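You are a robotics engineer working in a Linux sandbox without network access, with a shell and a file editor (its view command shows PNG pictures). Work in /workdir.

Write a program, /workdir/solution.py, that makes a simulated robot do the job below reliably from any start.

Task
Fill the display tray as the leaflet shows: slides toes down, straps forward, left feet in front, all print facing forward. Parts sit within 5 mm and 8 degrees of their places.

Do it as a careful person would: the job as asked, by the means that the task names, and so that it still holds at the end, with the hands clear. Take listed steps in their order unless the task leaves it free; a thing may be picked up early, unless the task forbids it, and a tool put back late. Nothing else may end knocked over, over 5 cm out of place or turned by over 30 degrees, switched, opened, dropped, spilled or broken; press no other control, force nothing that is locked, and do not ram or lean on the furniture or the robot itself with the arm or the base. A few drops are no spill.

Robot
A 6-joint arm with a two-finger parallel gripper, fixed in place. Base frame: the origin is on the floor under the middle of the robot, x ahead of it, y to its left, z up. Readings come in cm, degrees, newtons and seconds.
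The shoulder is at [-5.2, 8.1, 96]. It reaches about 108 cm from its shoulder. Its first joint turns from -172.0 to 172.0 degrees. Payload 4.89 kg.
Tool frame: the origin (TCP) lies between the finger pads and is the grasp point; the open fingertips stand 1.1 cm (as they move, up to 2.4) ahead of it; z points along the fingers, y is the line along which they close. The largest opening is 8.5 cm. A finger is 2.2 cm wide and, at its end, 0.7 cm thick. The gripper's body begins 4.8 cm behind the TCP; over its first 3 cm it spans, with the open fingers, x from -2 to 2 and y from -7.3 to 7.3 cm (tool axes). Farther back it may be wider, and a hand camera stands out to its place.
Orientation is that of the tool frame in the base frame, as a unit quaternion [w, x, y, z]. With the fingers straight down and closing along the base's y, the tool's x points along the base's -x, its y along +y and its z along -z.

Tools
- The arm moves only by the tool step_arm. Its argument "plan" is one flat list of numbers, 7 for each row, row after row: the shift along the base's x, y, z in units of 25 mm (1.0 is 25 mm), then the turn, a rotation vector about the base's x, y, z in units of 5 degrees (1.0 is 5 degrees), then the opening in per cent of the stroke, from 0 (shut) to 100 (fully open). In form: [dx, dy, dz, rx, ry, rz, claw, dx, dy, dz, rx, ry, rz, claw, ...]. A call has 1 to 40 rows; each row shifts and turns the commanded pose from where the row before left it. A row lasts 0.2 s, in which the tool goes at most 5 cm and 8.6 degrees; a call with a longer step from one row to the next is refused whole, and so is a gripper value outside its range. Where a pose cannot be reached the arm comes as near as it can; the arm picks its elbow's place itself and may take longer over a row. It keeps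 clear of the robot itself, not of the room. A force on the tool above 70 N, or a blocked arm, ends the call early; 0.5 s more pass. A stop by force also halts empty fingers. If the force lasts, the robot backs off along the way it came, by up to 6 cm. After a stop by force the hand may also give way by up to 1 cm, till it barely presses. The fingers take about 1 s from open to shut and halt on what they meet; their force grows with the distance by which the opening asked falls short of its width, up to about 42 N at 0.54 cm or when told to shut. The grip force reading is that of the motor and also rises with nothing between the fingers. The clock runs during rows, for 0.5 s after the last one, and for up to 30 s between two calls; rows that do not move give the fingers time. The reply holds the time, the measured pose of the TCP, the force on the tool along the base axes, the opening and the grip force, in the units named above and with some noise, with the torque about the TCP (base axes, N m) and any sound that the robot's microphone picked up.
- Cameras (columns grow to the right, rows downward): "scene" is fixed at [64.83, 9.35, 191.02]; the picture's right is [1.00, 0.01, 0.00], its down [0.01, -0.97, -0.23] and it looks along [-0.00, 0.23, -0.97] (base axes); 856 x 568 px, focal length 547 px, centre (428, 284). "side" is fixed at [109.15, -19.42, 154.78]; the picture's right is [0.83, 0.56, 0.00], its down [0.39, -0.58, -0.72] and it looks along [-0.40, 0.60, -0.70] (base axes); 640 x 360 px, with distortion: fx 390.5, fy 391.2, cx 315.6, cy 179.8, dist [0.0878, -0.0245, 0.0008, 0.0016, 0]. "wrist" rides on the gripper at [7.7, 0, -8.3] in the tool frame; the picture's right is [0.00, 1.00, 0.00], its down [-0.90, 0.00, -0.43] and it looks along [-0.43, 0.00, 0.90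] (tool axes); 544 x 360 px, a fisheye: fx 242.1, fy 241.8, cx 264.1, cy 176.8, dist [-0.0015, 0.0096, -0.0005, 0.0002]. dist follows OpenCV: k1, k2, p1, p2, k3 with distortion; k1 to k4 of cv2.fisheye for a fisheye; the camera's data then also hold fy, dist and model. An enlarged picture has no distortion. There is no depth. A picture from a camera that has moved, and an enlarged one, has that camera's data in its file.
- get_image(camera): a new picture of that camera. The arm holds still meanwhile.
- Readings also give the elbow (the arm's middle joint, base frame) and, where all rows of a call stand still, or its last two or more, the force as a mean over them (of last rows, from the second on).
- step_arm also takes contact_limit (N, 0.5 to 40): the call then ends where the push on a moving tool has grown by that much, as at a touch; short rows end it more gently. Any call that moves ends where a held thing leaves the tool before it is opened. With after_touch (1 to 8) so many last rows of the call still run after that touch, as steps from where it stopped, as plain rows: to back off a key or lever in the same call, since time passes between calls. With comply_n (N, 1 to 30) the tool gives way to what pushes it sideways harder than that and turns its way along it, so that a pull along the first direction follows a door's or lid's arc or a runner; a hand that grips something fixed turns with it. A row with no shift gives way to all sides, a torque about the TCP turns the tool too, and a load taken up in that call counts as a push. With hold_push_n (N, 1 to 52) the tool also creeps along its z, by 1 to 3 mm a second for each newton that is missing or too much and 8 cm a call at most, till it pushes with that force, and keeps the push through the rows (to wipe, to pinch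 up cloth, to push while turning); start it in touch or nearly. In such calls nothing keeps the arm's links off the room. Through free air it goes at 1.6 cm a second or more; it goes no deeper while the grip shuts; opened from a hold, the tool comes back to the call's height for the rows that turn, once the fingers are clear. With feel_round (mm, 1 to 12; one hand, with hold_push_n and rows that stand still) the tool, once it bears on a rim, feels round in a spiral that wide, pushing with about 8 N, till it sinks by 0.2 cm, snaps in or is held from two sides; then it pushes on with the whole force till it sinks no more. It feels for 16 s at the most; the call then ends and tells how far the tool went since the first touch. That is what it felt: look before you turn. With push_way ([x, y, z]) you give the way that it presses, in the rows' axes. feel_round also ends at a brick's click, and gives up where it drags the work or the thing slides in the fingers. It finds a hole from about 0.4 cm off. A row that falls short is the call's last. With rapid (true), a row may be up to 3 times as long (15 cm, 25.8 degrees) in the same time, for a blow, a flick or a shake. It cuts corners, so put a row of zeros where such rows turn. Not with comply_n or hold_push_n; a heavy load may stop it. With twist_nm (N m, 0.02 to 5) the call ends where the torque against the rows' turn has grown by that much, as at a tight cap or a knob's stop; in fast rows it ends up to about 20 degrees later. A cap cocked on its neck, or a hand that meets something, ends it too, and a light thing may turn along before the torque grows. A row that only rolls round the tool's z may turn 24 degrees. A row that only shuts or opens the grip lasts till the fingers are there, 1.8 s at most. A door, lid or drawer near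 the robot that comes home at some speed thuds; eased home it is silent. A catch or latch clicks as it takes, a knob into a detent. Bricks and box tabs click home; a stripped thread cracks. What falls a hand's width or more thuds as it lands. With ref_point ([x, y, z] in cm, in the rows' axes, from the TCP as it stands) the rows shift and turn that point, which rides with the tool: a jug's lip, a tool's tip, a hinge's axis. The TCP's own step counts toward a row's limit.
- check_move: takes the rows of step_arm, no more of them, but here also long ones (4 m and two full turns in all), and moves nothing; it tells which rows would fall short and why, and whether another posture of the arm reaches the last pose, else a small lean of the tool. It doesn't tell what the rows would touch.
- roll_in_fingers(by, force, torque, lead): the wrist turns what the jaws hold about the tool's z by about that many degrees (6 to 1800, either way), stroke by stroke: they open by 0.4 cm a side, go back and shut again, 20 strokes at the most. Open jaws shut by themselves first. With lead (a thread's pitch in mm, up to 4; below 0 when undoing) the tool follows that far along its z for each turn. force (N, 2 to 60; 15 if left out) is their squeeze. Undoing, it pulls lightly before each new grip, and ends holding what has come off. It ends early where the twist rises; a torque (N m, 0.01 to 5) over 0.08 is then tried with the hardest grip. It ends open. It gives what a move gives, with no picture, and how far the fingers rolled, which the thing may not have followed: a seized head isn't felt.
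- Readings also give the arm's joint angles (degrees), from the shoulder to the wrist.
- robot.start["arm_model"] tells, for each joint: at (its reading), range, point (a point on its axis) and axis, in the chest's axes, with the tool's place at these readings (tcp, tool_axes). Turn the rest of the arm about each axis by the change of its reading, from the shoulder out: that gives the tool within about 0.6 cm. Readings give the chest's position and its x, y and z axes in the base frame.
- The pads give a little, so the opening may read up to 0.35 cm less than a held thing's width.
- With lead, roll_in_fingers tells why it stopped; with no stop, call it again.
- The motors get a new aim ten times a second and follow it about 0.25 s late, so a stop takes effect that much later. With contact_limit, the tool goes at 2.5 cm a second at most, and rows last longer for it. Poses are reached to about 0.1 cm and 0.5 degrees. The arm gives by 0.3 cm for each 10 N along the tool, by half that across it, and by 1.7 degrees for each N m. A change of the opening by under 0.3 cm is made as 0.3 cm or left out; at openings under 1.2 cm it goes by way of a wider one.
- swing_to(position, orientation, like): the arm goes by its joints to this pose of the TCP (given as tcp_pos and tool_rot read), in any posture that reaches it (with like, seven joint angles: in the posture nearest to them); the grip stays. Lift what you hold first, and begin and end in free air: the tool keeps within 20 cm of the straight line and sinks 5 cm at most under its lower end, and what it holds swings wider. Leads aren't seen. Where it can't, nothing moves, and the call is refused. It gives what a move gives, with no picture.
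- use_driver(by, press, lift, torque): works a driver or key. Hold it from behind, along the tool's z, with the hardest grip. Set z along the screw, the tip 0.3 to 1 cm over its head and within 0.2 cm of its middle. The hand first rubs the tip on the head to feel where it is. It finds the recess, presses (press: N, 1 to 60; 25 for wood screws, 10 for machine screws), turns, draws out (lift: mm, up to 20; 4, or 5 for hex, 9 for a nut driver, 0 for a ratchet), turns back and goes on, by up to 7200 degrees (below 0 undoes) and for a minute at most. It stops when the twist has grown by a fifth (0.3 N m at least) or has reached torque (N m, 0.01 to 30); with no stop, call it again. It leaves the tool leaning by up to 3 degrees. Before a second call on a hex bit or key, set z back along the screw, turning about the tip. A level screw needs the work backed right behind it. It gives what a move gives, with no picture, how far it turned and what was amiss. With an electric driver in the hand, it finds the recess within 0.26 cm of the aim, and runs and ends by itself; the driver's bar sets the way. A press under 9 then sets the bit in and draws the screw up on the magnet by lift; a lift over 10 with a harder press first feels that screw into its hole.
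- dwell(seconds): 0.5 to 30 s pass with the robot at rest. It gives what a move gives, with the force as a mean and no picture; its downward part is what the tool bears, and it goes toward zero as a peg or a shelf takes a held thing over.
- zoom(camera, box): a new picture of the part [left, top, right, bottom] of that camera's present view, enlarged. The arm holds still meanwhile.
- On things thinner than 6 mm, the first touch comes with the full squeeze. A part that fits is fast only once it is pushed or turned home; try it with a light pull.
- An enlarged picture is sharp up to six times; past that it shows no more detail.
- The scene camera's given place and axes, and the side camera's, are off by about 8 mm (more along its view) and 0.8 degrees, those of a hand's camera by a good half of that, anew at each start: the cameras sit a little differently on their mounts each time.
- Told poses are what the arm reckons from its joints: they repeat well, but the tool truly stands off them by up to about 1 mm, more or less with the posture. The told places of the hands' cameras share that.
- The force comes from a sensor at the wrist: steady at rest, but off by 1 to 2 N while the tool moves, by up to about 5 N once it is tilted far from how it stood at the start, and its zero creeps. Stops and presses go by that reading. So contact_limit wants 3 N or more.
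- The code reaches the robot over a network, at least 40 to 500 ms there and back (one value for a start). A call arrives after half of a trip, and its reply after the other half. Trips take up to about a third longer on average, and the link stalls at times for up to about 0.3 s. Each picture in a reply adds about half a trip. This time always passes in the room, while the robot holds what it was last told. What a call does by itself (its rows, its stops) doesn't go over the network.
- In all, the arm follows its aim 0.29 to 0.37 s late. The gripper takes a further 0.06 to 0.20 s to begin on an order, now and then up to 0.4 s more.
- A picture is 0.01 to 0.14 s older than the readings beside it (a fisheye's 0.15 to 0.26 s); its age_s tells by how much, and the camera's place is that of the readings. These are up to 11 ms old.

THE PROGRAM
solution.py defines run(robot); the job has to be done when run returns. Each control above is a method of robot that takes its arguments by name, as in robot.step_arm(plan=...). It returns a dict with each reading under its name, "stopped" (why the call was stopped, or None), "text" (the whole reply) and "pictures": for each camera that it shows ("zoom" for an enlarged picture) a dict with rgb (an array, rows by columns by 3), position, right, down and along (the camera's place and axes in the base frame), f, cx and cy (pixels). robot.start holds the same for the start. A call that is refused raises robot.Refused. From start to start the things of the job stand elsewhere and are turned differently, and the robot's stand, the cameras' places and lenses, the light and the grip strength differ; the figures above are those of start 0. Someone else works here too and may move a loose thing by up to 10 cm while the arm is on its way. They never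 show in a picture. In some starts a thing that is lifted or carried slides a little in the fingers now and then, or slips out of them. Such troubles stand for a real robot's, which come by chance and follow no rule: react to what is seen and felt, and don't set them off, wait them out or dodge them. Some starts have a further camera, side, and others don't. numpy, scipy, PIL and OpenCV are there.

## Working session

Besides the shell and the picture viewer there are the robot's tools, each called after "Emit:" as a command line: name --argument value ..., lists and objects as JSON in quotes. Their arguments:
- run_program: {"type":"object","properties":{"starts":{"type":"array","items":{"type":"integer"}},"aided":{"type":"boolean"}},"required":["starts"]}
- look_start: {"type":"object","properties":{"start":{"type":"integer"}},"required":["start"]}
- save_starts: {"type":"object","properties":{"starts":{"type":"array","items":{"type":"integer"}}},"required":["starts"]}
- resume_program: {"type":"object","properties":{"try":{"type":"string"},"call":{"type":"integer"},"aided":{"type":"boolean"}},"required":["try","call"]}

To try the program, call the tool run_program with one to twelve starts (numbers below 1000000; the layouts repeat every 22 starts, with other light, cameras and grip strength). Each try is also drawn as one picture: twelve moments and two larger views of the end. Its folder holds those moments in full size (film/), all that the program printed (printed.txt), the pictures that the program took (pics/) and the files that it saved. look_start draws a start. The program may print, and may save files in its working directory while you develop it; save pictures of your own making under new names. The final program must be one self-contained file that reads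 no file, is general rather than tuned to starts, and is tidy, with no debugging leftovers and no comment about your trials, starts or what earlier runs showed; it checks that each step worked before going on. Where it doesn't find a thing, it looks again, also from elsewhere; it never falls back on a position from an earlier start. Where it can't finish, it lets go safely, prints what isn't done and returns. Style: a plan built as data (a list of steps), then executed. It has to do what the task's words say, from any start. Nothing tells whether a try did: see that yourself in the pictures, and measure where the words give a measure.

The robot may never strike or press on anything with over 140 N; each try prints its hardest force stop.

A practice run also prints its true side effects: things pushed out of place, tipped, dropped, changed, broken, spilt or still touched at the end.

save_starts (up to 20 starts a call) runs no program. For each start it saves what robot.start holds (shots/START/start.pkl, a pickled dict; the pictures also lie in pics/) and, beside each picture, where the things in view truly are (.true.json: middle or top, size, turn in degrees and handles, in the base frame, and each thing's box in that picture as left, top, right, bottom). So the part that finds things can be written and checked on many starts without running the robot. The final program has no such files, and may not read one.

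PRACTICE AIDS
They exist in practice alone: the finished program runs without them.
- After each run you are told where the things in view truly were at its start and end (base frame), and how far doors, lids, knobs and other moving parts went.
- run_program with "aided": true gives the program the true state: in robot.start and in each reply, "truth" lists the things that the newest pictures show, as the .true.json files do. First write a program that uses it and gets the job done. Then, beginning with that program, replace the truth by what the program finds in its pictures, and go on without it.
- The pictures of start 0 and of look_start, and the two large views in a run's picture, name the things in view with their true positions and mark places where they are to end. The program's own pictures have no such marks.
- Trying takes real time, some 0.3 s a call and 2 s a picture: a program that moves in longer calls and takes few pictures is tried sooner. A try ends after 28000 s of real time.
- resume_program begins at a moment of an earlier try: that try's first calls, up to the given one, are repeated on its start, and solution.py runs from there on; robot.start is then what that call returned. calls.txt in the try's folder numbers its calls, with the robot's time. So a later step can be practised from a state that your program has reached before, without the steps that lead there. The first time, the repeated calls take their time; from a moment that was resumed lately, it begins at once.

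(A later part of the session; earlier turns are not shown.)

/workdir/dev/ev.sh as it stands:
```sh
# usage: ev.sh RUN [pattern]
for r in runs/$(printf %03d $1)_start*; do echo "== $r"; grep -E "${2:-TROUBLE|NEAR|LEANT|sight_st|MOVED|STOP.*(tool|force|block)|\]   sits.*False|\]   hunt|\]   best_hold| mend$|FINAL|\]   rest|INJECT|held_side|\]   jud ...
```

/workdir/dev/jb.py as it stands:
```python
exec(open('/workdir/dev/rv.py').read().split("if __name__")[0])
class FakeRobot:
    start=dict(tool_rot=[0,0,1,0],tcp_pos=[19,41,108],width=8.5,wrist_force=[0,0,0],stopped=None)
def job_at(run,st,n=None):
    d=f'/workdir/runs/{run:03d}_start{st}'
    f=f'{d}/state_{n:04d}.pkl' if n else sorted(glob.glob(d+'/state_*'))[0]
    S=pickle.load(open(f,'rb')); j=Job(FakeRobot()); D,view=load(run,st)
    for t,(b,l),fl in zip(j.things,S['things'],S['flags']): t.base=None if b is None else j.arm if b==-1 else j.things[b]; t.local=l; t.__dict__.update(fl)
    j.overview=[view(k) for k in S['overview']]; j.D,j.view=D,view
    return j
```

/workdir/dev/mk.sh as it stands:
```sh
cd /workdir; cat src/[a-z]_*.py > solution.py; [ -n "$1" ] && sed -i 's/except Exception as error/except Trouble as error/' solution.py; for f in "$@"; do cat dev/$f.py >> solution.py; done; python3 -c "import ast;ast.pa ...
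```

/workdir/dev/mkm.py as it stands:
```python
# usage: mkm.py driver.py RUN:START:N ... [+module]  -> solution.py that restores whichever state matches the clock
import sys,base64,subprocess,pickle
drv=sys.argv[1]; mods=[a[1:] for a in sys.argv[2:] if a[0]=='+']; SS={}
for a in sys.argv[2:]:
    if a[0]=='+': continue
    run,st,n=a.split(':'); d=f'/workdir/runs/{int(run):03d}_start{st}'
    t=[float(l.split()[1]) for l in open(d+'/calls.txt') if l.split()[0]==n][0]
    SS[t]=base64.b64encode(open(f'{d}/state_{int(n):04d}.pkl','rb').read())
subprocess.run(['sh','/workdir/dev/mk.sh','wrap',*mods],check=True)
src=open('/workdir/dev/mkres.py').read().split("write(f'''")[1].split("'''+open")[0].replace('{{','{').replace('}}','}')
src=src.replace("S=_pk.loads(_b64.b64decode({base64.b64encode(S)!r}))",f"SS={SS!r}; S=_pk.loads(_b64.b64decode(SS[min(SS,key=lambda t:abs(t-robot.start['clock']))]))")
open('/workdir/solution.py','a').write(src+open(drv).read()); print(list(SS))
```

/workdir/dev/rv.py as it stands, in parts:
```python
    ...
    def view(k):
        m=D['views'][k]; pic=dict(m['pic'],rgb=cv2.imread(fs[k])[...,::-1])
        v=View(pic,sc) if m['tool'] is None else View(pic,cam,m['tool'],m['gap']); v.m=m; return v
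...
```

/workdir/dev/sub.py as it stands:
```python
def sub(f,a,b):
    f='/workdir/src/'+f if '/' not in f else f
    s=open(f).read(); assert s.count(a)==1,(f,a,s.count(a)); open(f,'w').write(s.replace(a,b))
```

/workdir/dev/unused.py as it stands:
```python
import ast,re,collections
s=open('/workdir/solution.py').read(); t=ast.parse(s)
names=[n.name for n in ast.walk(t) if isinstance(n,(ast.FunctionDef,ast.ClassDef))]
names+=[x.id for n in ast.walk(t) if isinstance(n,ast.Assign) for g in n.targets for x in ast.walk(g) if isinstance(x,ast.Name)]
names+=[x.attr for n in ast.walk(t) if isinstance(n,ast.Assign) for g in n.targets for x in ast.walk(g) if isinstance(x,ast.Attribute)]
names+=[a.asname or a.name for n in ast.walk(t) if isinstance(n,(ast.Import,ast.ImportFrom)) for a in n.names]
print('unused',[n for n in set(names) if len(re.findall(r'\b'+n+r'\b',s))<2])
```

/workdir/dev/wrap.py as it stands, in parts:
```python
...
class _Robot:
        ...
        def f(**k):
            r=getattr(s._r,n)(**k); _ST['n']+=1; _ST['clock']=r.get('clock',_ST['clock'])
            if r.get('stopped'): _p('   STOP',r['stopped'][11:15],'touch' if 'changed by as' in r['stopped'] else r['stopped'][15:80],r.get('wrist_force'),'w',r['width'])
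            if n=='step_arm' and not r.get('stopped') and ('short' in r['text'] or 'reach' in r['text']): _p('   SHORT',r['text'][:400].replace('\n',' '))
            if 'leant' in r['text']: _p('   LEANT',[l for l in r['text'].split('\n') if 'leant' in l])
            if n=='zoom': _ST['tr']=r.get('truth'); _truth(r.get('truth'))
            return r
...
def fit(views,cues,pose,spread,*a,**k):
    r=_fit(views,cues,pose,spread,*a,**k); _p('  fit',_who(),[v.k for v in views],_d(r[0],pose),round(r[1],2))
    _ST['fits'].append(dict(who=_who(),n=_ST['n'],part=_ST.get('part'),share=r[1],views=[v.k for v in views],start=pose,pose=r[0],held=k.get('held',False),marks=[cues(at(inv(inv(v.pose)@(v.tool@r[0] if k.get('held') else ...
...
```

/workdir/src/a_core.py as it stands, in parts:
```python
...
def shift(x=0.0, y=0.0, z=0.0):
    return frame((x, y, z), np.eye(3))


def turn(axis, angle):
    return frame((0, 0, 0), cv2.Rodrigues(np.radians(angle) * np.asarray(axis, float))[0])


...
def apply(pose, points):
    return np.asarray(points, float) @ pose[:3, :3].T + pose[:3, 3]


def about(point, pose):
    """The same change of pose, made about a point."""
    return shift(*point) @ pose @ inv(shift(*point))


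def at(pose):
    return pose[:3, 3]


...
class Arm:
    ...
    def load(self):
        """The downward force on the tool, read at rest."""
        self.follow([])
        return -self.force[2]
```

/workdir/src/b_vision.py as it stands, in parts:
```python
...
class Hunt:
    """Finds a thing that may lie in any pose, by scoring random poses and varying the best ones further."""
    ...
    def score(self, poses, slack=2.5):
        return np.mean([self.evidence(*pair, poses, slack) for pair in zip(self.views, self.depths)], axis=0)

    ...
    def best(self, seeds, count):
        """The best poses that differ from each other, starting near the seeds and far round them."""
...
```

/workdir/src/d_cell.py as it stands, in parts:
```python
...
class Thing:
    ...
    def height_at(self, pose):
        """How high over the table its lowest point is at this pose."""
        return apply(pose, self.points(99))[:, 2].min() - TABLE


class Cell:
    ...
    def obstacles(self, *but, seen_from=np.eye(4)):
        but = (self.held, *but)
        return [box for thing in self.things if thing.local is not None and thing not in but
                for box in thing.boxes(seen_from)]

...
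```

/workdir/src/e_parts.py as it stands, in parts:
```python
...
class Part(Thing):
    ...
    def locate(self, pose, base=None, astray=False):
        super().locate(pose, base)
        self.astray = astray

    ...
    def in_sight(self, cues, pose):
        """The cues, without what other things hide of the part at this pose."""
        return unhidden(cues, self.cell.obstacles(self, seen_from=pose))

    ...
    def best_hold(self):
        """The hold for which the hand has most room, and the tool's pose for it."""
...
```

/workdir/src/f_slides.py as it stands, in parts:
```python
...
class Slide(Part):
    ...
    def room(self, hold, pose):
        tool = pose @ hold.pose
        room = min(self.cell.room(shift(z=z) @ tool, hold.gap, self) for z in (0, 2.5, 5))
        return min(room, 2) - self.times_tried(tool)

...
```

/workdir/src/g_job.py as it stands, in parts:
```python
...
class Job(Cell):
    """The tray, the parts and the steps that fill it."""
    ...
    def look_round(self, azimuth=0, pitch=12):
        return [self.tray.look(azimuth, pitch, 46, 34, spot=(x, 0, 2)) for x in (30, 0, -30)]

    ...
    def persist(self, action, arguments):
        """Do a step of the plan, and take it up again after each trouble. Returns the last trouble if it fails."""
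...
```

```bash
cd /workdir && sh dev/ev.sh 70 "STEP|TROUBLE|NEAR|MOVED|STOP|choose_hold|hunt|best_hold|rest|SLIP|lower|grip" | head -90; sh dev/ev.sh 71 | head -30
```

```text
== runs/070_start274
[8 421s] STEP orange right slide
[16 434s] TROUBLE ('the hand has no room to take it',) choose_hold<take
[17 448s]   grip note_loss<recover 8.5 -> 8.53
[20 454s] STEP purple right slide
[22 457s]   choose_hold  heel 0
[25 470s]   lower  left -0.03 off [-0.03 -0.01  0.01 -0.09 -0.14 -0.24] F [ 1.61  0.4  -2.69] w 6.05
[26 471s]   grip seize<take 0.0 -> 2.63
[35 495s]   lower feed<put left 0.02 off [-0.02  0.06 -0.01  0.21 -0.11 -0.06] F [ 1.91  0.44 -3.42] w 2.59
[36 497s]   grip let_go<put 5.8 -> 5.83
[41 507s] STEP pink right slide
[43 512s]   choose_hold  carry 0 room 2.0 to [31.19  1.8  -0.  ]
[46 519s]   lower  left -0.04 off [-0.06 -0.03  0.04 -0.02  0.26 -0.29] F [ 0.38  0.17 -0.08] w 7.45
[47 522s]   grip seize<take 0.0 -> 3.46
[50 530s]    STOP row  29: the held thing left the tool; the commanded pose is now the m [0.5, 0.9, -0.5] w 1.84
[50 530s] TROUBLE ('the arm did not get through (stopped in row 29: the held thing left the tool; the commanded pose is now the measured one)',) go<travel
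[51 532s] TROUBLE ('it is not in the fingers',) follow<_follow
[52 533s]   grip note_loss<recover 1.5 -> 1.48
[75 588s]   fit hunt<rescue [24, 25, 26, 27] [-0.16 -0.1  -0.2   1.36  6.47 -5.62] 0.23
[75 588s]   fit hunt<rescue [24, 25, 26, 27] [-0.24  0.26  0.26 -2.37 -3.02  2.44] 0.26
[75 588s]   fit hunt<rescue [24, 25, 26, 27] [-0.1   0.34  0.16  0.09 -2.22 -3.43] 0.28
[75 588s]   fit hunt<rescue [24, 25, 26, 27] [-0.51 -0.01 -0.49 -1.22  0.96 -0.55] 0.19
[75 588s]   fit hunt<rescue [24, 25, 26, 27] [  0.4   -0.44  -0.05 -10.6   -2.84   3.65] 0.28
[75 588s]   fit hunt<rescue [24, 25, 26, 27] [ 0.41  0.86 -0.13 11.86 -5.99  4.01] 0.27
[75 588s]   fit hunt<rescue [24, 25, 26, 27] [-0.06  0.04 -0.35 -0.24  1.65  2.02] 0.15
[75 588s]   fit hunt<rescue [24, 25, 26, 27] [ 0.43 -0.1  -0.48 -0.18  2.9  -1.2 ] 0.25
[75 588s]   fit hunt<rescue [24, 25, 26, 27] [0.12 0.32 0.71 2.23 5.26 6.09] 0.28
[83 615s]   fit hunt<rescue [28, 29, 30, 31] [ 0.39  0.23  0.1   1.77  0.71 -4.62] 0.14
[83 615s]   fit hunt<rescue [28, 29, 30, 31] [ 0.16 -0.01  0.34 -6.95  3.54  0.73] 0.19
[83 615s]   fit hunt<rescue [28, 29, 30, 31] [-0.31  0.2  -0.13 -2.92  0.7   1.21] 0.16
[83 615s]   fit hunt<rescue [28, 29, 30, 31] [ 0.11  0.14  0.41  0.4   0.96 -4.47] 0.26
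[83 615s]   fit hunt<rescue [28, 29, 30, 31] [ 0.04 -0.28  0.28 -7.99 -4.62  8.6 ] 0.31
[83 615s]   fit hunt<rescue [28, 29, 30, 31] [ 0.28  0.53  0.11  8.49 -2.97  4.69] 0.21
[83 615s]   fit hunt<rescue [28, 29, 30, 31] [ 0.06 -0.05  0.22  1.61  2.78 -1.19] 0.11
[83 615s]   fit hunt<rescue [28, 29, 30, 31] [-0.05 -0.04 -0.24  2.86 -0.7  -6.96] 0.15
[83 615s]   fit hunt<rescue [28, 29, 30, 31] [ 0.07  0.09  1.03 -0.72  0.75  4.32] 0.28
[99 654s]   fit hunt<rescue [36, 37, 38, 39] [ 0.33  0.27 -0.35  2.22  3.77 -0.33] 0.19
[99 654s]   fit hunt<rescue [36, 37, 38, 39] [-0.79 -0.12  0.02 -4.79  0.74 -3.65] 0.2
[99 654s]   fit hunt<rescue [36, 37, 38, 39] [ 0.37  0.06 -0.33  5.06 -0.21 -4.17] 0.11
[99 654s]   fit hunt<rescue [36, 37, 38, 39] [-0.23  0.15  0.4  -4.08 10.59 -4.36] 0.22
[99 654s]   fit hunt<rescue [36, 37, 38, 39] [ 0.06 -0.27  0.56 -3.73 -3.65  5.78] 0.33
[99 654s]   fit hunt<rescue [36, 37, 38, 39] [ 0.56  0.53  0.33  5.13 -7.21  4.92] 0.25
[99 654s]   fit hunt<rescue [36, 37, 38, 39] [ 0.44 -0.12  0.29  1.83 -0.94  0.15] 0.14
[99 654s]   fit hunt<rescue [36, 37, 38, 39] [-0.04  0.53  0.24  4.76  6.01 -3.77] 0.22
[99 654s]   fit hunt<rescue [36, 37, 38, 39] [-0.13  0.22  0.97  0.68 -0.73  1.3 ] 0.3
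[107 681s]   fit hunt<rescue [40, 41, 42, 43] [ 0.35 -0.22  0.14 -8.   -1.13  6.17] 0.21
[107 681s]   fit hunt<rescue [40, 41, 42, 43] [-0.09  0.22  0.03 -1.95 10.44 -0.16] 0.2
[107 681s]   fit hunt<rescue [40, 41, 42, 43] [-0.1   0.25  0.23 -4.77  2.54  1.52] 0.16
[107 681s]   fit hunt<rescue [40, 41, 42, 43] [ 0.75  0.39 -0.12  1.55 -4.37 -4.11] 0.24
[107 681s]   fit hunt<rescue [40, 41, 42, 43] [ -0.08  -0.46  -0.32 -13.83  -1.59   9.72] 0.25
[107 681s]   fit hunt<rescue [40, 41, 42, 43] [ 0.52  0.88 -0.31 15.05 -3.11  4.11] 0.21
[107 681s]   fit hunt<rescue [40, 41, 42, 43] [ 0.03 -0.22 -0.34 -4.43  0.08 -1.94] 0.19
[107 681s]   fit hunt<rescue [40, 41, 42, 43] [0.2  0.32 0.24 2.96 0.7  1.94] 0.13
[107 681s]   fit hunt<rescue [40, 41, 42, 43] [-0.14  0.19  0.69  1.08  2.49  4.04] 0.28
[107 681s] TROUBLE ('it is not to be found',) hunt<rescue
[108 688s]   grip note_loss<recover 8.5 -> 8.5
[131 741s]   fit hunt<rescue [51, 52, 53, 54] [ 0.44 -0.2  -0.24  4.08  2.91 -0.65] 0.19
[131 741s]   fit hunt<rescue [51, 52, 53, 54] [-0.23  0.25  0.25 -2.2   0.68 -3.41] 0.14
[131 741s]   fit hunt<rescue [51, 52, 53, 54] [ 0.17  0.39 -0.37  3.39 -2.71 -0.23] 0.24
[131 741s]   fit hunt<rescue [51, 52, 53, 54] [ 0.2   0.13  0.55 -4.05  0.97 -6.47] 0.23
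[131 741s]   fit hunt<rescue [51, 52, 53, 54] [  0.07  -0.48   0.25 -10.74  -3.73   9.41] 0.28
[131 741s]   fit hunt<rescue [51, 52, 53, 54] [ 0.66  0.71 -0.01 12.68 -7.36  5.68] 0.24
[131 741s]   fit hunt<rescue [51, 52, 53, 54] [ 0.29 -0.01  0.31  3.57  1.63 -3.1 ] 0.13
[131 741s]   fit hunt<rescue [51, 52, 53, 54] [ 0.11 -0.22 -0.23  1.36 -1.89 -6.22] 0.12
[131 741s]   fit hunt<rescue [51, 52, 53, 54] [-0.    0.1   0.97 -2.4   5.36  6.92] 0.29
[139 771s]   fit hunt<rescue [55, 56, 57, 58] [ 0.25  0.14  0.02  0.75  1.1  -3.71] 0.16
[139 771s]   fit hunt<rescue [55, 56, 57, 58] [ 0.18 -0.03  0.07 -3.53 -9.88 -6.63] 0.16
[139 771s]   fit hunt<rescue [55, 56, 57, 58] [-0.13  0.26  0.32 -2.55 -5.1   4.65] 0.25
[139 771s]   fit hunt<rescue [55, 56, 57, 58] [ 0.05  0.33  0.35  1.51 -0.73 -4.87] 0.24
[139 771s]   fit hunt<rescue [55, 56, 57, 58] [ 0.41 -0.46  0.41 -6.8  -5.97  2.92] 0.34
[139 771s]   fit hunt<rescue [55, 56, 57, 58] [ 0.36  0.67  0.18  7.81 -5.09  3.55] 0.27
[139 771s]   fit hunt<rescue [55, 56, 57, 58] [ 0.44 -0.35  0.09 -2.06  1.44 -5.08] 0.16
[139 771s]   fit hunt<rescue [55, 56, 57, 58] [-0.27  0.55  0.03  5.32  7.61 -5.84] 0.21
[139 771s]   fit hunt<rescue [55, 56, 57, 58] [-0.04  0.35  0.68  3.54  2.28  3.24] 0.28
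[155 815s]   fit hunt<rescue [63, 64, 65, 66] [ 0.22 -0.24 -0.17  0.14  0.16 -1.5 ] 0.15
[155 815s]   fit hunt<rescue [63, 64, 65, 66] [-0.07  0.34  0.01 -0.4  -5.23 -5.64] 0.29
[155 815s]   fit hunt<rescue [63, 64, 65, 66] [ 0.49  0.26  0.27 -2.59  4.12 -2.66] 0.17
[155 815s]   fit hunt<rescue [63, 64, 65, 66] [-0.47 -0.01 -0.34 -0.98 -1.02 -5.11] 0.18
[155 815s]   fit hunt<rescue [63, 64, 65, 66] [ 0.35 -0.47  0.02 -9.28 -2.79  4.8 ] 0.27
[155 815s]   fit hunt<rescue [63, 64, 65, 66] [ 0.5   0.73  0.03 11.32 -1.51  1.27] 0.24
[155 815s]   fit hunt<rescue [63, 64, 65, 66] [ 0.25  0.21 -0.37 -0.04  1.29  2.97] 0.18
[155 815s]   fit hunt<rescue [63, 64, 65, 66] [ 0.43 -0.08 -0.51  0.23  5.22 -0.14] 0.23
[155 815s]   fit hunt<rescue [63, 64, 65, 66] [0.16 0.3  0.9  0.89 3.39 6.42] 0.31
[163 845s]   fit hunt<rescue [67, 68, 69, 70] [ 0.17 -0.    0.08  2.7  -4.16 -2.99] 0.12
[163 845s]   fit hunt<rescue [67, 68, 69, 70] [ 0.1   0.31  0.2   0.16 -1.76  5.01] 0.22
[163 845s]   fit hunt<rescue [67, 68, 69, 70] [-0.13  0.43 -0.04  0.24 -5.53 -2.75] 0.13
[163 845s]   fit hunt<rescue [67, 68, 69, 70] [-0.18  0.26  0.53 -4.75 10.94 -4.98] 0.2
[163 845s]   fit hunt<rescue [67, 68, 69, 70] [ 0.23 -0.47  0.38 -5.86 -5.79  5.37] 0.35
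[163 845s]   fit hunt<rescue [67, 68, 69, 70] [ 0.53  0.68  0.12  7.1  -6.22  5.53] 0.25
[163 845s]   fit hunt<rescue [67, 68, 69, 70] [ 0.91  0.27 -0.23  1.74 -0.61  0.99] 0.18
== runs/071_start238
[28 1264s]   hunt  at [ 11.  -20.4   1.5] tilt 94 true None err None
[28 1264s]   best_hold  cost 0.54 gap 5.9 tip [0.1 0.8 1.7] way [ 0.18  0.97 -0.18] world [-0.33  0.35 -0.87] room 1.2
[33 1286s]    STOP row  2: the held thing left the tool; the commanded pose is now the me [1.0, -0.1, 0.7] w 0.0
[33 1286s] TROUBLE ('it is not in the fingers',) follow<_follow
[34 1288s] TROUBLE ('it is not in the fingers',) follow<_follow
[66 1371s]   hunt  at [ 12.  -20.6   0.8] tilt 100 true None err None
[66 1371s]   best_hold  cost 1.76 gap 3.4 tip [ 0.  -0.6 -1.7] way [ 0. -1.  0.] world [-0.13 -0.13 -0.98] room -0.4
[68 1387s]    NEAR -0.37 Rail | star approach<rescue<
[71 1395s]   rest set_down<advance [ 19.6 -13.8   0.6] z [ 0.85 -0.52 -0.  ]
[95 1458s]   hunt  at [ 20.1 -13.6   0.4] tilt 94 true None err None
[95 1458s]   best_hold  cost 0.00 gap 5.9 tip [0.  0.6 1.3] way [ 0.    0.71 -0.71] world [-0.64  0.39 -0.66] room 5.3
[110 1507s] FINAL +0.2+0.2/90 -0.2+0.1/90 +0.1+0.2/90 +0.0+0.2/90 +0.2+0.2/90 +0.0+0.1/90 -0.1+0.2/90 +0.0+0.1/90
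[110 1507s] END cpu 56 rss 216
```

View /workdir/runs/070_start274/film.png

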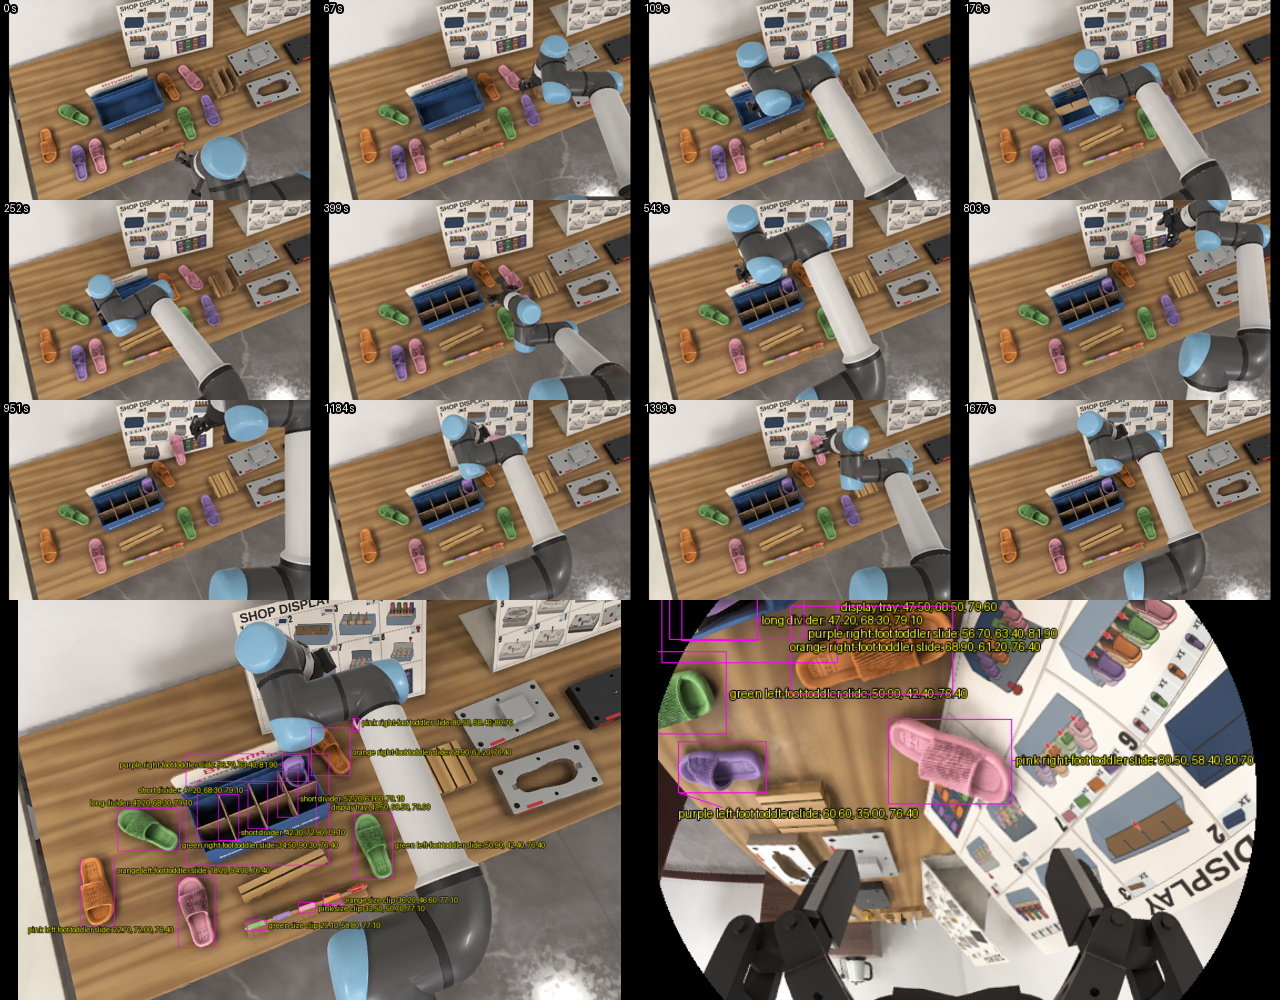

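```bash
cd /workdir && ls runs/070_start274/state* | tr '\n' ' '; grep -n "LEAFLET" src/*.py; cat > dev/t_leaf.py <<'E'
exec(open('/workdir/dev/jb.py').read())
import time
d='/workdir/runs/070_start274'
n=[int(f[-8:-4]) for f in sorted(glob.glob(d+'/state_*')) if int(f[-8:-4])>52][0]
S=pickle.load(open(f'{d}/state_{n:04d}.pkl','rb')); j=Job(FakeRobot()); D,view=load(70,274)
for t,(b,l),fl in zip(j.things,S['things'],S['flags']): t.base=None if b is None else j.arm if b==-1 else j.things[b]; t.local=l; t.__dict__.update(fl)
self=j.parts['pink right slide']; cell=j
print(n,self.astray,at(self.pose),[(k,v['n'],v['who']) for k,v in enumerate(D['views'])][17:45])
T=[t for t in D['views'][36]['truth'] if 'pink right' in t['name']]; print(T)
seeds = [shift(z=-share * self.height_at(self.pose)) @ self.pose for share in (0, 0.4, 0.8, 1.2)]
flips = [about(self.middle, turn(*flip)) for flip in ((X, 0), (X, 180), (Y, 180), (Z, 180), (Y, 90), (Y, -90))]
boxes = cell.obstacles(self)
decoys = [box for part in cell.parts.values() if part is not self and part.pose is not None and self.colour and part.colour == self.colour for box in part.boxes()]
for wide,close in (((19,20,21,22,23),(24,25,26,27)),((32,33,34,35),(36,37,38,39))):
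    wide=[view(k) for k in wide]; views=[view(k) for k in close]
    H=Hunt(self.appearance, wide, boxes, decoys); R=H.best(seeds,2)
    for r in R: print('rough',apply(r,self.middle).round(1),H.score(r[None]))
    rough=R[0]
    hunt = Hunt(self.appearance, views, boxes, decoys)
    poses = hunt.best([rough @ flip for flip in flips], 3)
    fits = [fit(views, self.in_sight(self.loose_cues, pose), pose, (1, 1, 1, 8, 8, 8)) for pose in [rough, *poses[1:]] + [poses[0] @ flip for flip in flips]]
    pose, share = max(fits, key=lambda item: item[1] + hunt.score(item[0][None])[0])
    print(apply(pose,self.middle).round(1),pose[:3,1].round(2),pose[:3,2].round(2),share,hunt.score(pose[None]))
    self.locate(pose,astray=True)
    try: h,t=self.best_hold(); print(h.cost,h.gap,at(h.pose@shift(z=2.4)).round(1),t[:3,2].round(2),j.room(t,h.gap,self))
    except Trouble as e: print(e)
print(apply(inv(j.leaflet.pose),apply(pose,(0,7.4,1))))
E
time python3 dev/t_leaf.py
```

```text
runs/070_start274/state_0008.pkl runs/070_start274/state_0020.pkl runs/070_start274/state_0028.pkl runs/070_start274/state_0037.pkl runs/070_start274/state_0041.pkl runs/070_start274/state_0049.pkl runs/070_start274/state_0055.pkl runs/070_start274/state_0111.pkl runs/070_start274/state_0167.pkl runs/070_start274/state_0223.pkl runs/070_start274/state_0279.pkl runs/070_start274/state_0335.pkl runs/070_start274/state_0391.pkl src/c_things.py:244:LEAFLET_BOUNDS = [((-22.5, 0.55 * z - 0.5, 0), (22.5, 24, z + 4)) for z in range(0, 25, 4)]
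src/c_things.py:245:LEAFLET_PATTERN = [("wood", 0, -21, 21, -2.5, -0.5, 1), ("grey", 0, -21, 21, 0.5, 2.5, 1),
src/g_job.py:13:        self.leaflet = Thing(self, *LEAFLET_BOUNDS)
src/g_job.py:55:        self.leaflet.locate(scan(self.overview, LEAFLET_PATTERN, behind, 14, yaws, 0.5)[0][1])
55 True [71.412 48.548 78.171] [(17, 55, 'look<look'), (18, 57, 'look<look'), (19, 59, 'look<look_about'), (20, 61, 'look<look_about'), (21, 63, 'look<look_about'), (22, 65, 'look<look_about'), (23, 67, 'look<look_about'), (24, 69, 'look<look_about'), (25, 71, 'look<look_about'), (26, 73, 'look<look_about'), (27, 75, 'look<look_about'), (28, 77, 'look<look_about'), (29, 79, 'look<look_about'), (30, 81, 'look<look_about'), (31, 83, 'look<look_about'), (32, 85, 'look<look_about'), (33, 87, 'look<look_about'), (34, 89, 'look<look_about'), (35, 91, 'look<look_about'), (36, 93, 'look<look_about'), (37, 95, 'look<look_about'), (38, 97, 'look<look_about'), (39, 99, 'look<look_about'), (40, 101, 'look<look_about'), (41, 103, 'look<look_about'), (42, 105, 'look<look_about'), (43, 107, 'look<look_about'), (44, 111, 'look<look')]
[{'name': 'pink right-foot toddler slide', 'centre': [80.5, 58.4, 80.7], 'size': [5.9, 14.9, 4.8], 'yaw': -48.0, 'tilt': 43, 'foot_top_z': [73.6, 87.8]}]
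rough [80.2 58.8 80.5] [0.384]
rough [81.6 59.  79.7] [0.379]
[80.4 58.4 80.6] [0.51 0.55 0.66] [-0.56 -0.37  0.74] 0.5283505154639175 [0.377]
0.184 6.0 [ 0.  -5.1  0.1] [ 0.23  0.04 -0.97] 1.6756942823594136
rough [81.1 58.2 80.3] [0.401]
rough [81.5 58.1 80.2] [0.396]
[80.5 58.4 80.6] [0.51 0.56 0.65] [-0.54 -0.38  0.75] 0.537467700258398 [0.367]
0.184 6.0 [ 0.  -5.1  0.1] [ 0.21  0.05 -0.98] 1.5992461564218274
[ 1.631  5.371 10.346]
real	0m31.990s
user	0m31.365s
sys	0m0.187s
```

```bash
cd /workdir && python3 - <<'E'
exec(open('/workdir/dev/sub.py').read())
sub('e_parts.py','''        decoys = [box for part in cell.parts.values() if part is not self and part.pose is not None
                  and self.colour and part.colour == self.colour for box in part.boxes()] + cell.leaflet.boxes()
        for azimuths, distance, radius in (((-100, -45, 0, 45, 100), 40, 24), ((-70, 0, 20, 70), 48, 40)):
''','''        twins = [box for part in cell.parts.values() if part is not self and part.pose is not None
                 and self.colour and part.colour == self.colour for box in part.boxes()]
        for azimuths, distance, radius, decoys in (((-100, -45, 0, 45, 100), 40, 24, twins + cell.leaflet.boxes()),
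                                                   ((-70, 0, 20, 70), 48, 40, twins)):
''')
E
head -3 runs/070_start274/calls.txt; awk '$2>533 && $2<545' runs/070_start274/calls.txt; grep -n "^\[5[3-7] " runs/070_start274/log.txt | head; cat dev/mkres.py | head -40
```

```text
1 0.1 s zoom
2 3.8 s step_arm
3 3.8 s zoom
250 533.2 s step_arm
251 536.8 s step_arm
252 543.4 s step_arm
253 543.4 s zoom
59:[55 543s]   fit track<find [17] [-0.05  0.1   0.    0.    0.   -0.02] 0.52
60:[55 543s]   fit track<find [17] [-0.06  0.09  0.    0.    0.   -0.08] 0.62
61:[55 543s]   fit track<find [17] [-0.01 -0.01  0.    0.    0.   -0.07] 0.63
62:[57 545s]   fit track<find [18] [ 0.03 -0.    0.    0.    0.    0.08] 0.55
63:[57 545s]   fit track<find [18] [ 0.02 -0.03  0.    0.    0.    0.14] 0.56
64:[57 545s]   fit track<find [18] [-0.01 -0.02  0.    0.    0.    0.08] 0.56
# usage: mkres.py RUN START N driver.py [extra dev modules]  -> solution.py that restores the job's state and calls drive(job)
import sys,base64,subprocess,pickle
run,st,n,drv=sys.argv[1:5]
S=open(f'/workdir/runs/{int(run):03d}_start{st}/state_{int(n):04d}.pkl','rb').read()
lens=pickle.load(open('/workdir/shots/0/start.pkl','rb'))
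subprocess.run(['sh','/workdir/dev/mk.sh','wrap',*sys.argv[5:]],check=True)
open('/workdir/solution.py','a').write(f'''

import base64 as _b64
def _restore(robot):
    S=_pk.loads(_b64.b64decode({base64.b64encode(S)!r}))
    st=dict(robot.start); st['pictures']={{**robot.get_image(camera='wrist')['pictures'],**robot.get_image(camera='scene')['pictures']}}; robot.start=st
    j=Job(robot)
    for t,(b,l),f in zip(j.things,S['things'],S['flags']):
        t.base=None if b is None else j.arm if b==-1 else j.things[b]; t.local=l; t.__dict__.update(f)
        if b==-1: t.hold=getattr(t,'usual',HEEL_HOLDS[0])
    j.wrist.error,j.wrist.gain=S['cam']; j.arm.gap=S['gap']
    return j
def _finish(job,first):
    for _, action, arguments in PLAN[first:]:
        if trouble := job.persist(action, arguments):
            job.give_up(); print('Stopped',trouble); return
    print('filled')
def _tr(j,key):
    j.snap(at(j.tray.pose)+10*Z,30)
    T=[t for t in _ST['tr'] if 'tray' in t['name']][0]; P=shift(*T['centre'][:2],TABLE)@turn(Z,T['yaw'])
    return [(t['name'][:12],apply(inv(P),t['centre']).round(2).tolist(),t['tilt']) for t in _ST['tr'] if key in t['name']]
def _run(robot): drive(_restore(robot))
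'''+open(drv).read())
```

```bash
cd /workdir && cp runs/070_start274/state_0055.pkl runs/070_start274/state_0253.pkl && cat > dev/d_any.py <<'E'

TRIES=4
def drive(j):
    j.overview=j.look_round()
    j.busy_with=next((p for p in j.parts.values() if p.astray or p.base is j.arm),None)
    print(j.persist(Job.install,["pink right slide","orange right slide"]))
E
python3 dev/mkm.py dev/d_any.py 70:274:253
```

```text
[543.4]
```

Emit:
resume_program --try "070_start274" --call 253 --aided true

```text
start 274: the program ran to its end; ended at 745 s after 78 calls; force stops 0; side effects: none; picture: runs/072_start274/film.png
truly, at the start (base frame, cm): display tray middle [47.4, 68.4, 79.6], turned -44.0 degrees; long divider middle [37.5, 58.6, 79.2], turned -42.0 degrees; short divider middle [72.7, 36.1, 79.2], turned 44.0 degrees; short divider middle [75.1, 33.5, 79.2], turned 44.0 degrees; short divider middle [77.5, 31.0, 79.2], turned 44.0 degrees; pink left-foot toddler slide middle [22.7, 72.0, 76.4], turned -47.0 degrees; pink right-foot toddler slide middle [72.3, 48.8, 76.4], turned 152.0 degrees; pink size clip middle [32.5, 50.7, 77.1], turned -48.0 degrees; green left-foot toddler slide middle [50.9, 42.4, 76.4], turned -49.0 degrees; green right-foot toddler slide middle [34.5, 90.3, 76.4], turned -5.0 degrees; green size clip middle [25.1, 58.8, 77.1], turned -48.0 degrees; orange left-foot toddler slide middle [18.2, 94.0, 76.4], turned 132.0 degrees; orange right-foot toddler slide middle [63.9, 56.5, 76.4], turned -37.0 degrees; orange size clip middle [36.2, 46.6, 77.1], turned -48.0 degrees; purple left-foot toddler slide middle [60.6, 35.0, 76.4], turned 131.0 degrees; purple right-foot toddler slide middle [17.2, 78.1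, 76.4], turned -49.0 degrees
truly, at the end (base frame, cm): display tray middle [47.5, 68.5, 79.6], turned -44.0 degrees; long divider middle [47.2, 68.3, 79.1], turned -44.0 degrees; short divider middle [42.3, 73.0, 79.1], turned 46.0 degrees; short divider middle [47.2, 68.3, 79.1], turned 47.0 degrees; short divider middle [52.1, 63.6, 79.1], turned 46.0 degrees; pink left-foot toddler slide middle [22.7, 72.0, 76.4], turned -47.0 degrees; pink right-foot toddler slide middle [42.0, 77.4, 81.8], turned 136.0 degrees; pink size clip middle [32.5, 50.7, 77.1], turned -48.0 degrees; green left-foot toddler slide middle [50.9, 42.4, 76.4], turned -49.0 degrees; green right-foot toddler slide middle [34.5, 90.3, 76.4], turned -5.0 degrees; green size clip middle [25.1, 58.8, 77.1], turned -48.0 degrees; orange left-foot toddler slide middle [18.2, 94.0, 76.4], turned 132.0 degrees; orange right-foot toddler slide middle [51.7, 68.1, 81.9], turned 136.0 degrees; orange size clip middle [36.2, 46.6, 77.1], turned -48.0 degrees; purple left-foot toddler slide middle [60.6, 35.0, 76.4], turned 131.0 degrees; purple right-foot toddler slide middle [56.7, 63.4, 81.9], turned 136.0 degrees
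None
```

```bash
cd /workdir && sh dev/ev.sh 72 "STEP|TROUBLE|NEAR|MOVED|STOP|choose_hold|\]   hunt|best_hold|\]   rest|SLIP|\]   sits" | head -70
```

```text
== runs/072_start274
[8 552s] STEP pink right slide
[28 599s]   hunt  at [27.8 11.3  3.2] tilt 15 true 24 err [0.15 0.13 0.13]
[28 599s]   best_hold  cost 0.18 gap 6.0 tip [ 0.  -4.3 -0. ] way [ 0.    0.26 -0.97] world [-0.24  0.31 -0.92] room 2.9
[33 621s]   rest set_down<advance [39.8  4.3  0. ] z [0. 0. 1.]
[36 636s]    STOP row  touch [1.3, -0.4, 1.5] w 2.74
[40 645s]    MOVED pink right-foo [  79.8   44.6   76.4 -115.     0. ] from [75.7 57.9 77.3  0.  24. ]
[40 645s]   choose_hold  heel 0
[57 691s]   sits  pink right slide True err [ 0.07  0.    0.08 -0.03  0.67  0.14] true [-10.08   2.49   7.8 ] (180, 92)
[57 691s] STEP orange right slide
[59 696s]   choose_hold  heel 0
[67 720s]    SLIP orange right slide [ 4.33 -0.04  4.94 -0.11] [ 4.23 -0.1   5.53  5.77]
[78 745s]   sits  orange right slide True err [ 0.08 -0.01 -0.05  1.08  1.41 -1.46] true [3.35 2.57 7.9 ] (179, 90)
```

```bash
cd /workdir && python3 dev/unused.py; awk 'length>120 {print FILENAME": "FNR}' src/*.py; sh dev/mk.sh && python3 -c "import solution" && wc -l solution.py && grep -nE "pickle|open\(|truth|_ST" solution.py; rm -rf old/src_v18; cp -r src old/src_v18; cp solution.py old/solution_v18.py
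```

```text
unused ['_tr', '__getattr__', '_finish']
2301 solution.py
95:UPPER_ARM, FOREARM, SIDE_STEP, WRIST, HAND = 42.5, 39.2, 13.4, 10.0, 24.21
108:    q1 = bearing(wrist) - np.degrees(np.arcsin(min(1, SIDE_STEP / norm(wrist[:2]))))
120:    chain = [elbow, knuckle - (SIDE_STEP - 0.7) * side, knuckle + side, knuckle, wrist, wrist + 10 * along]
```

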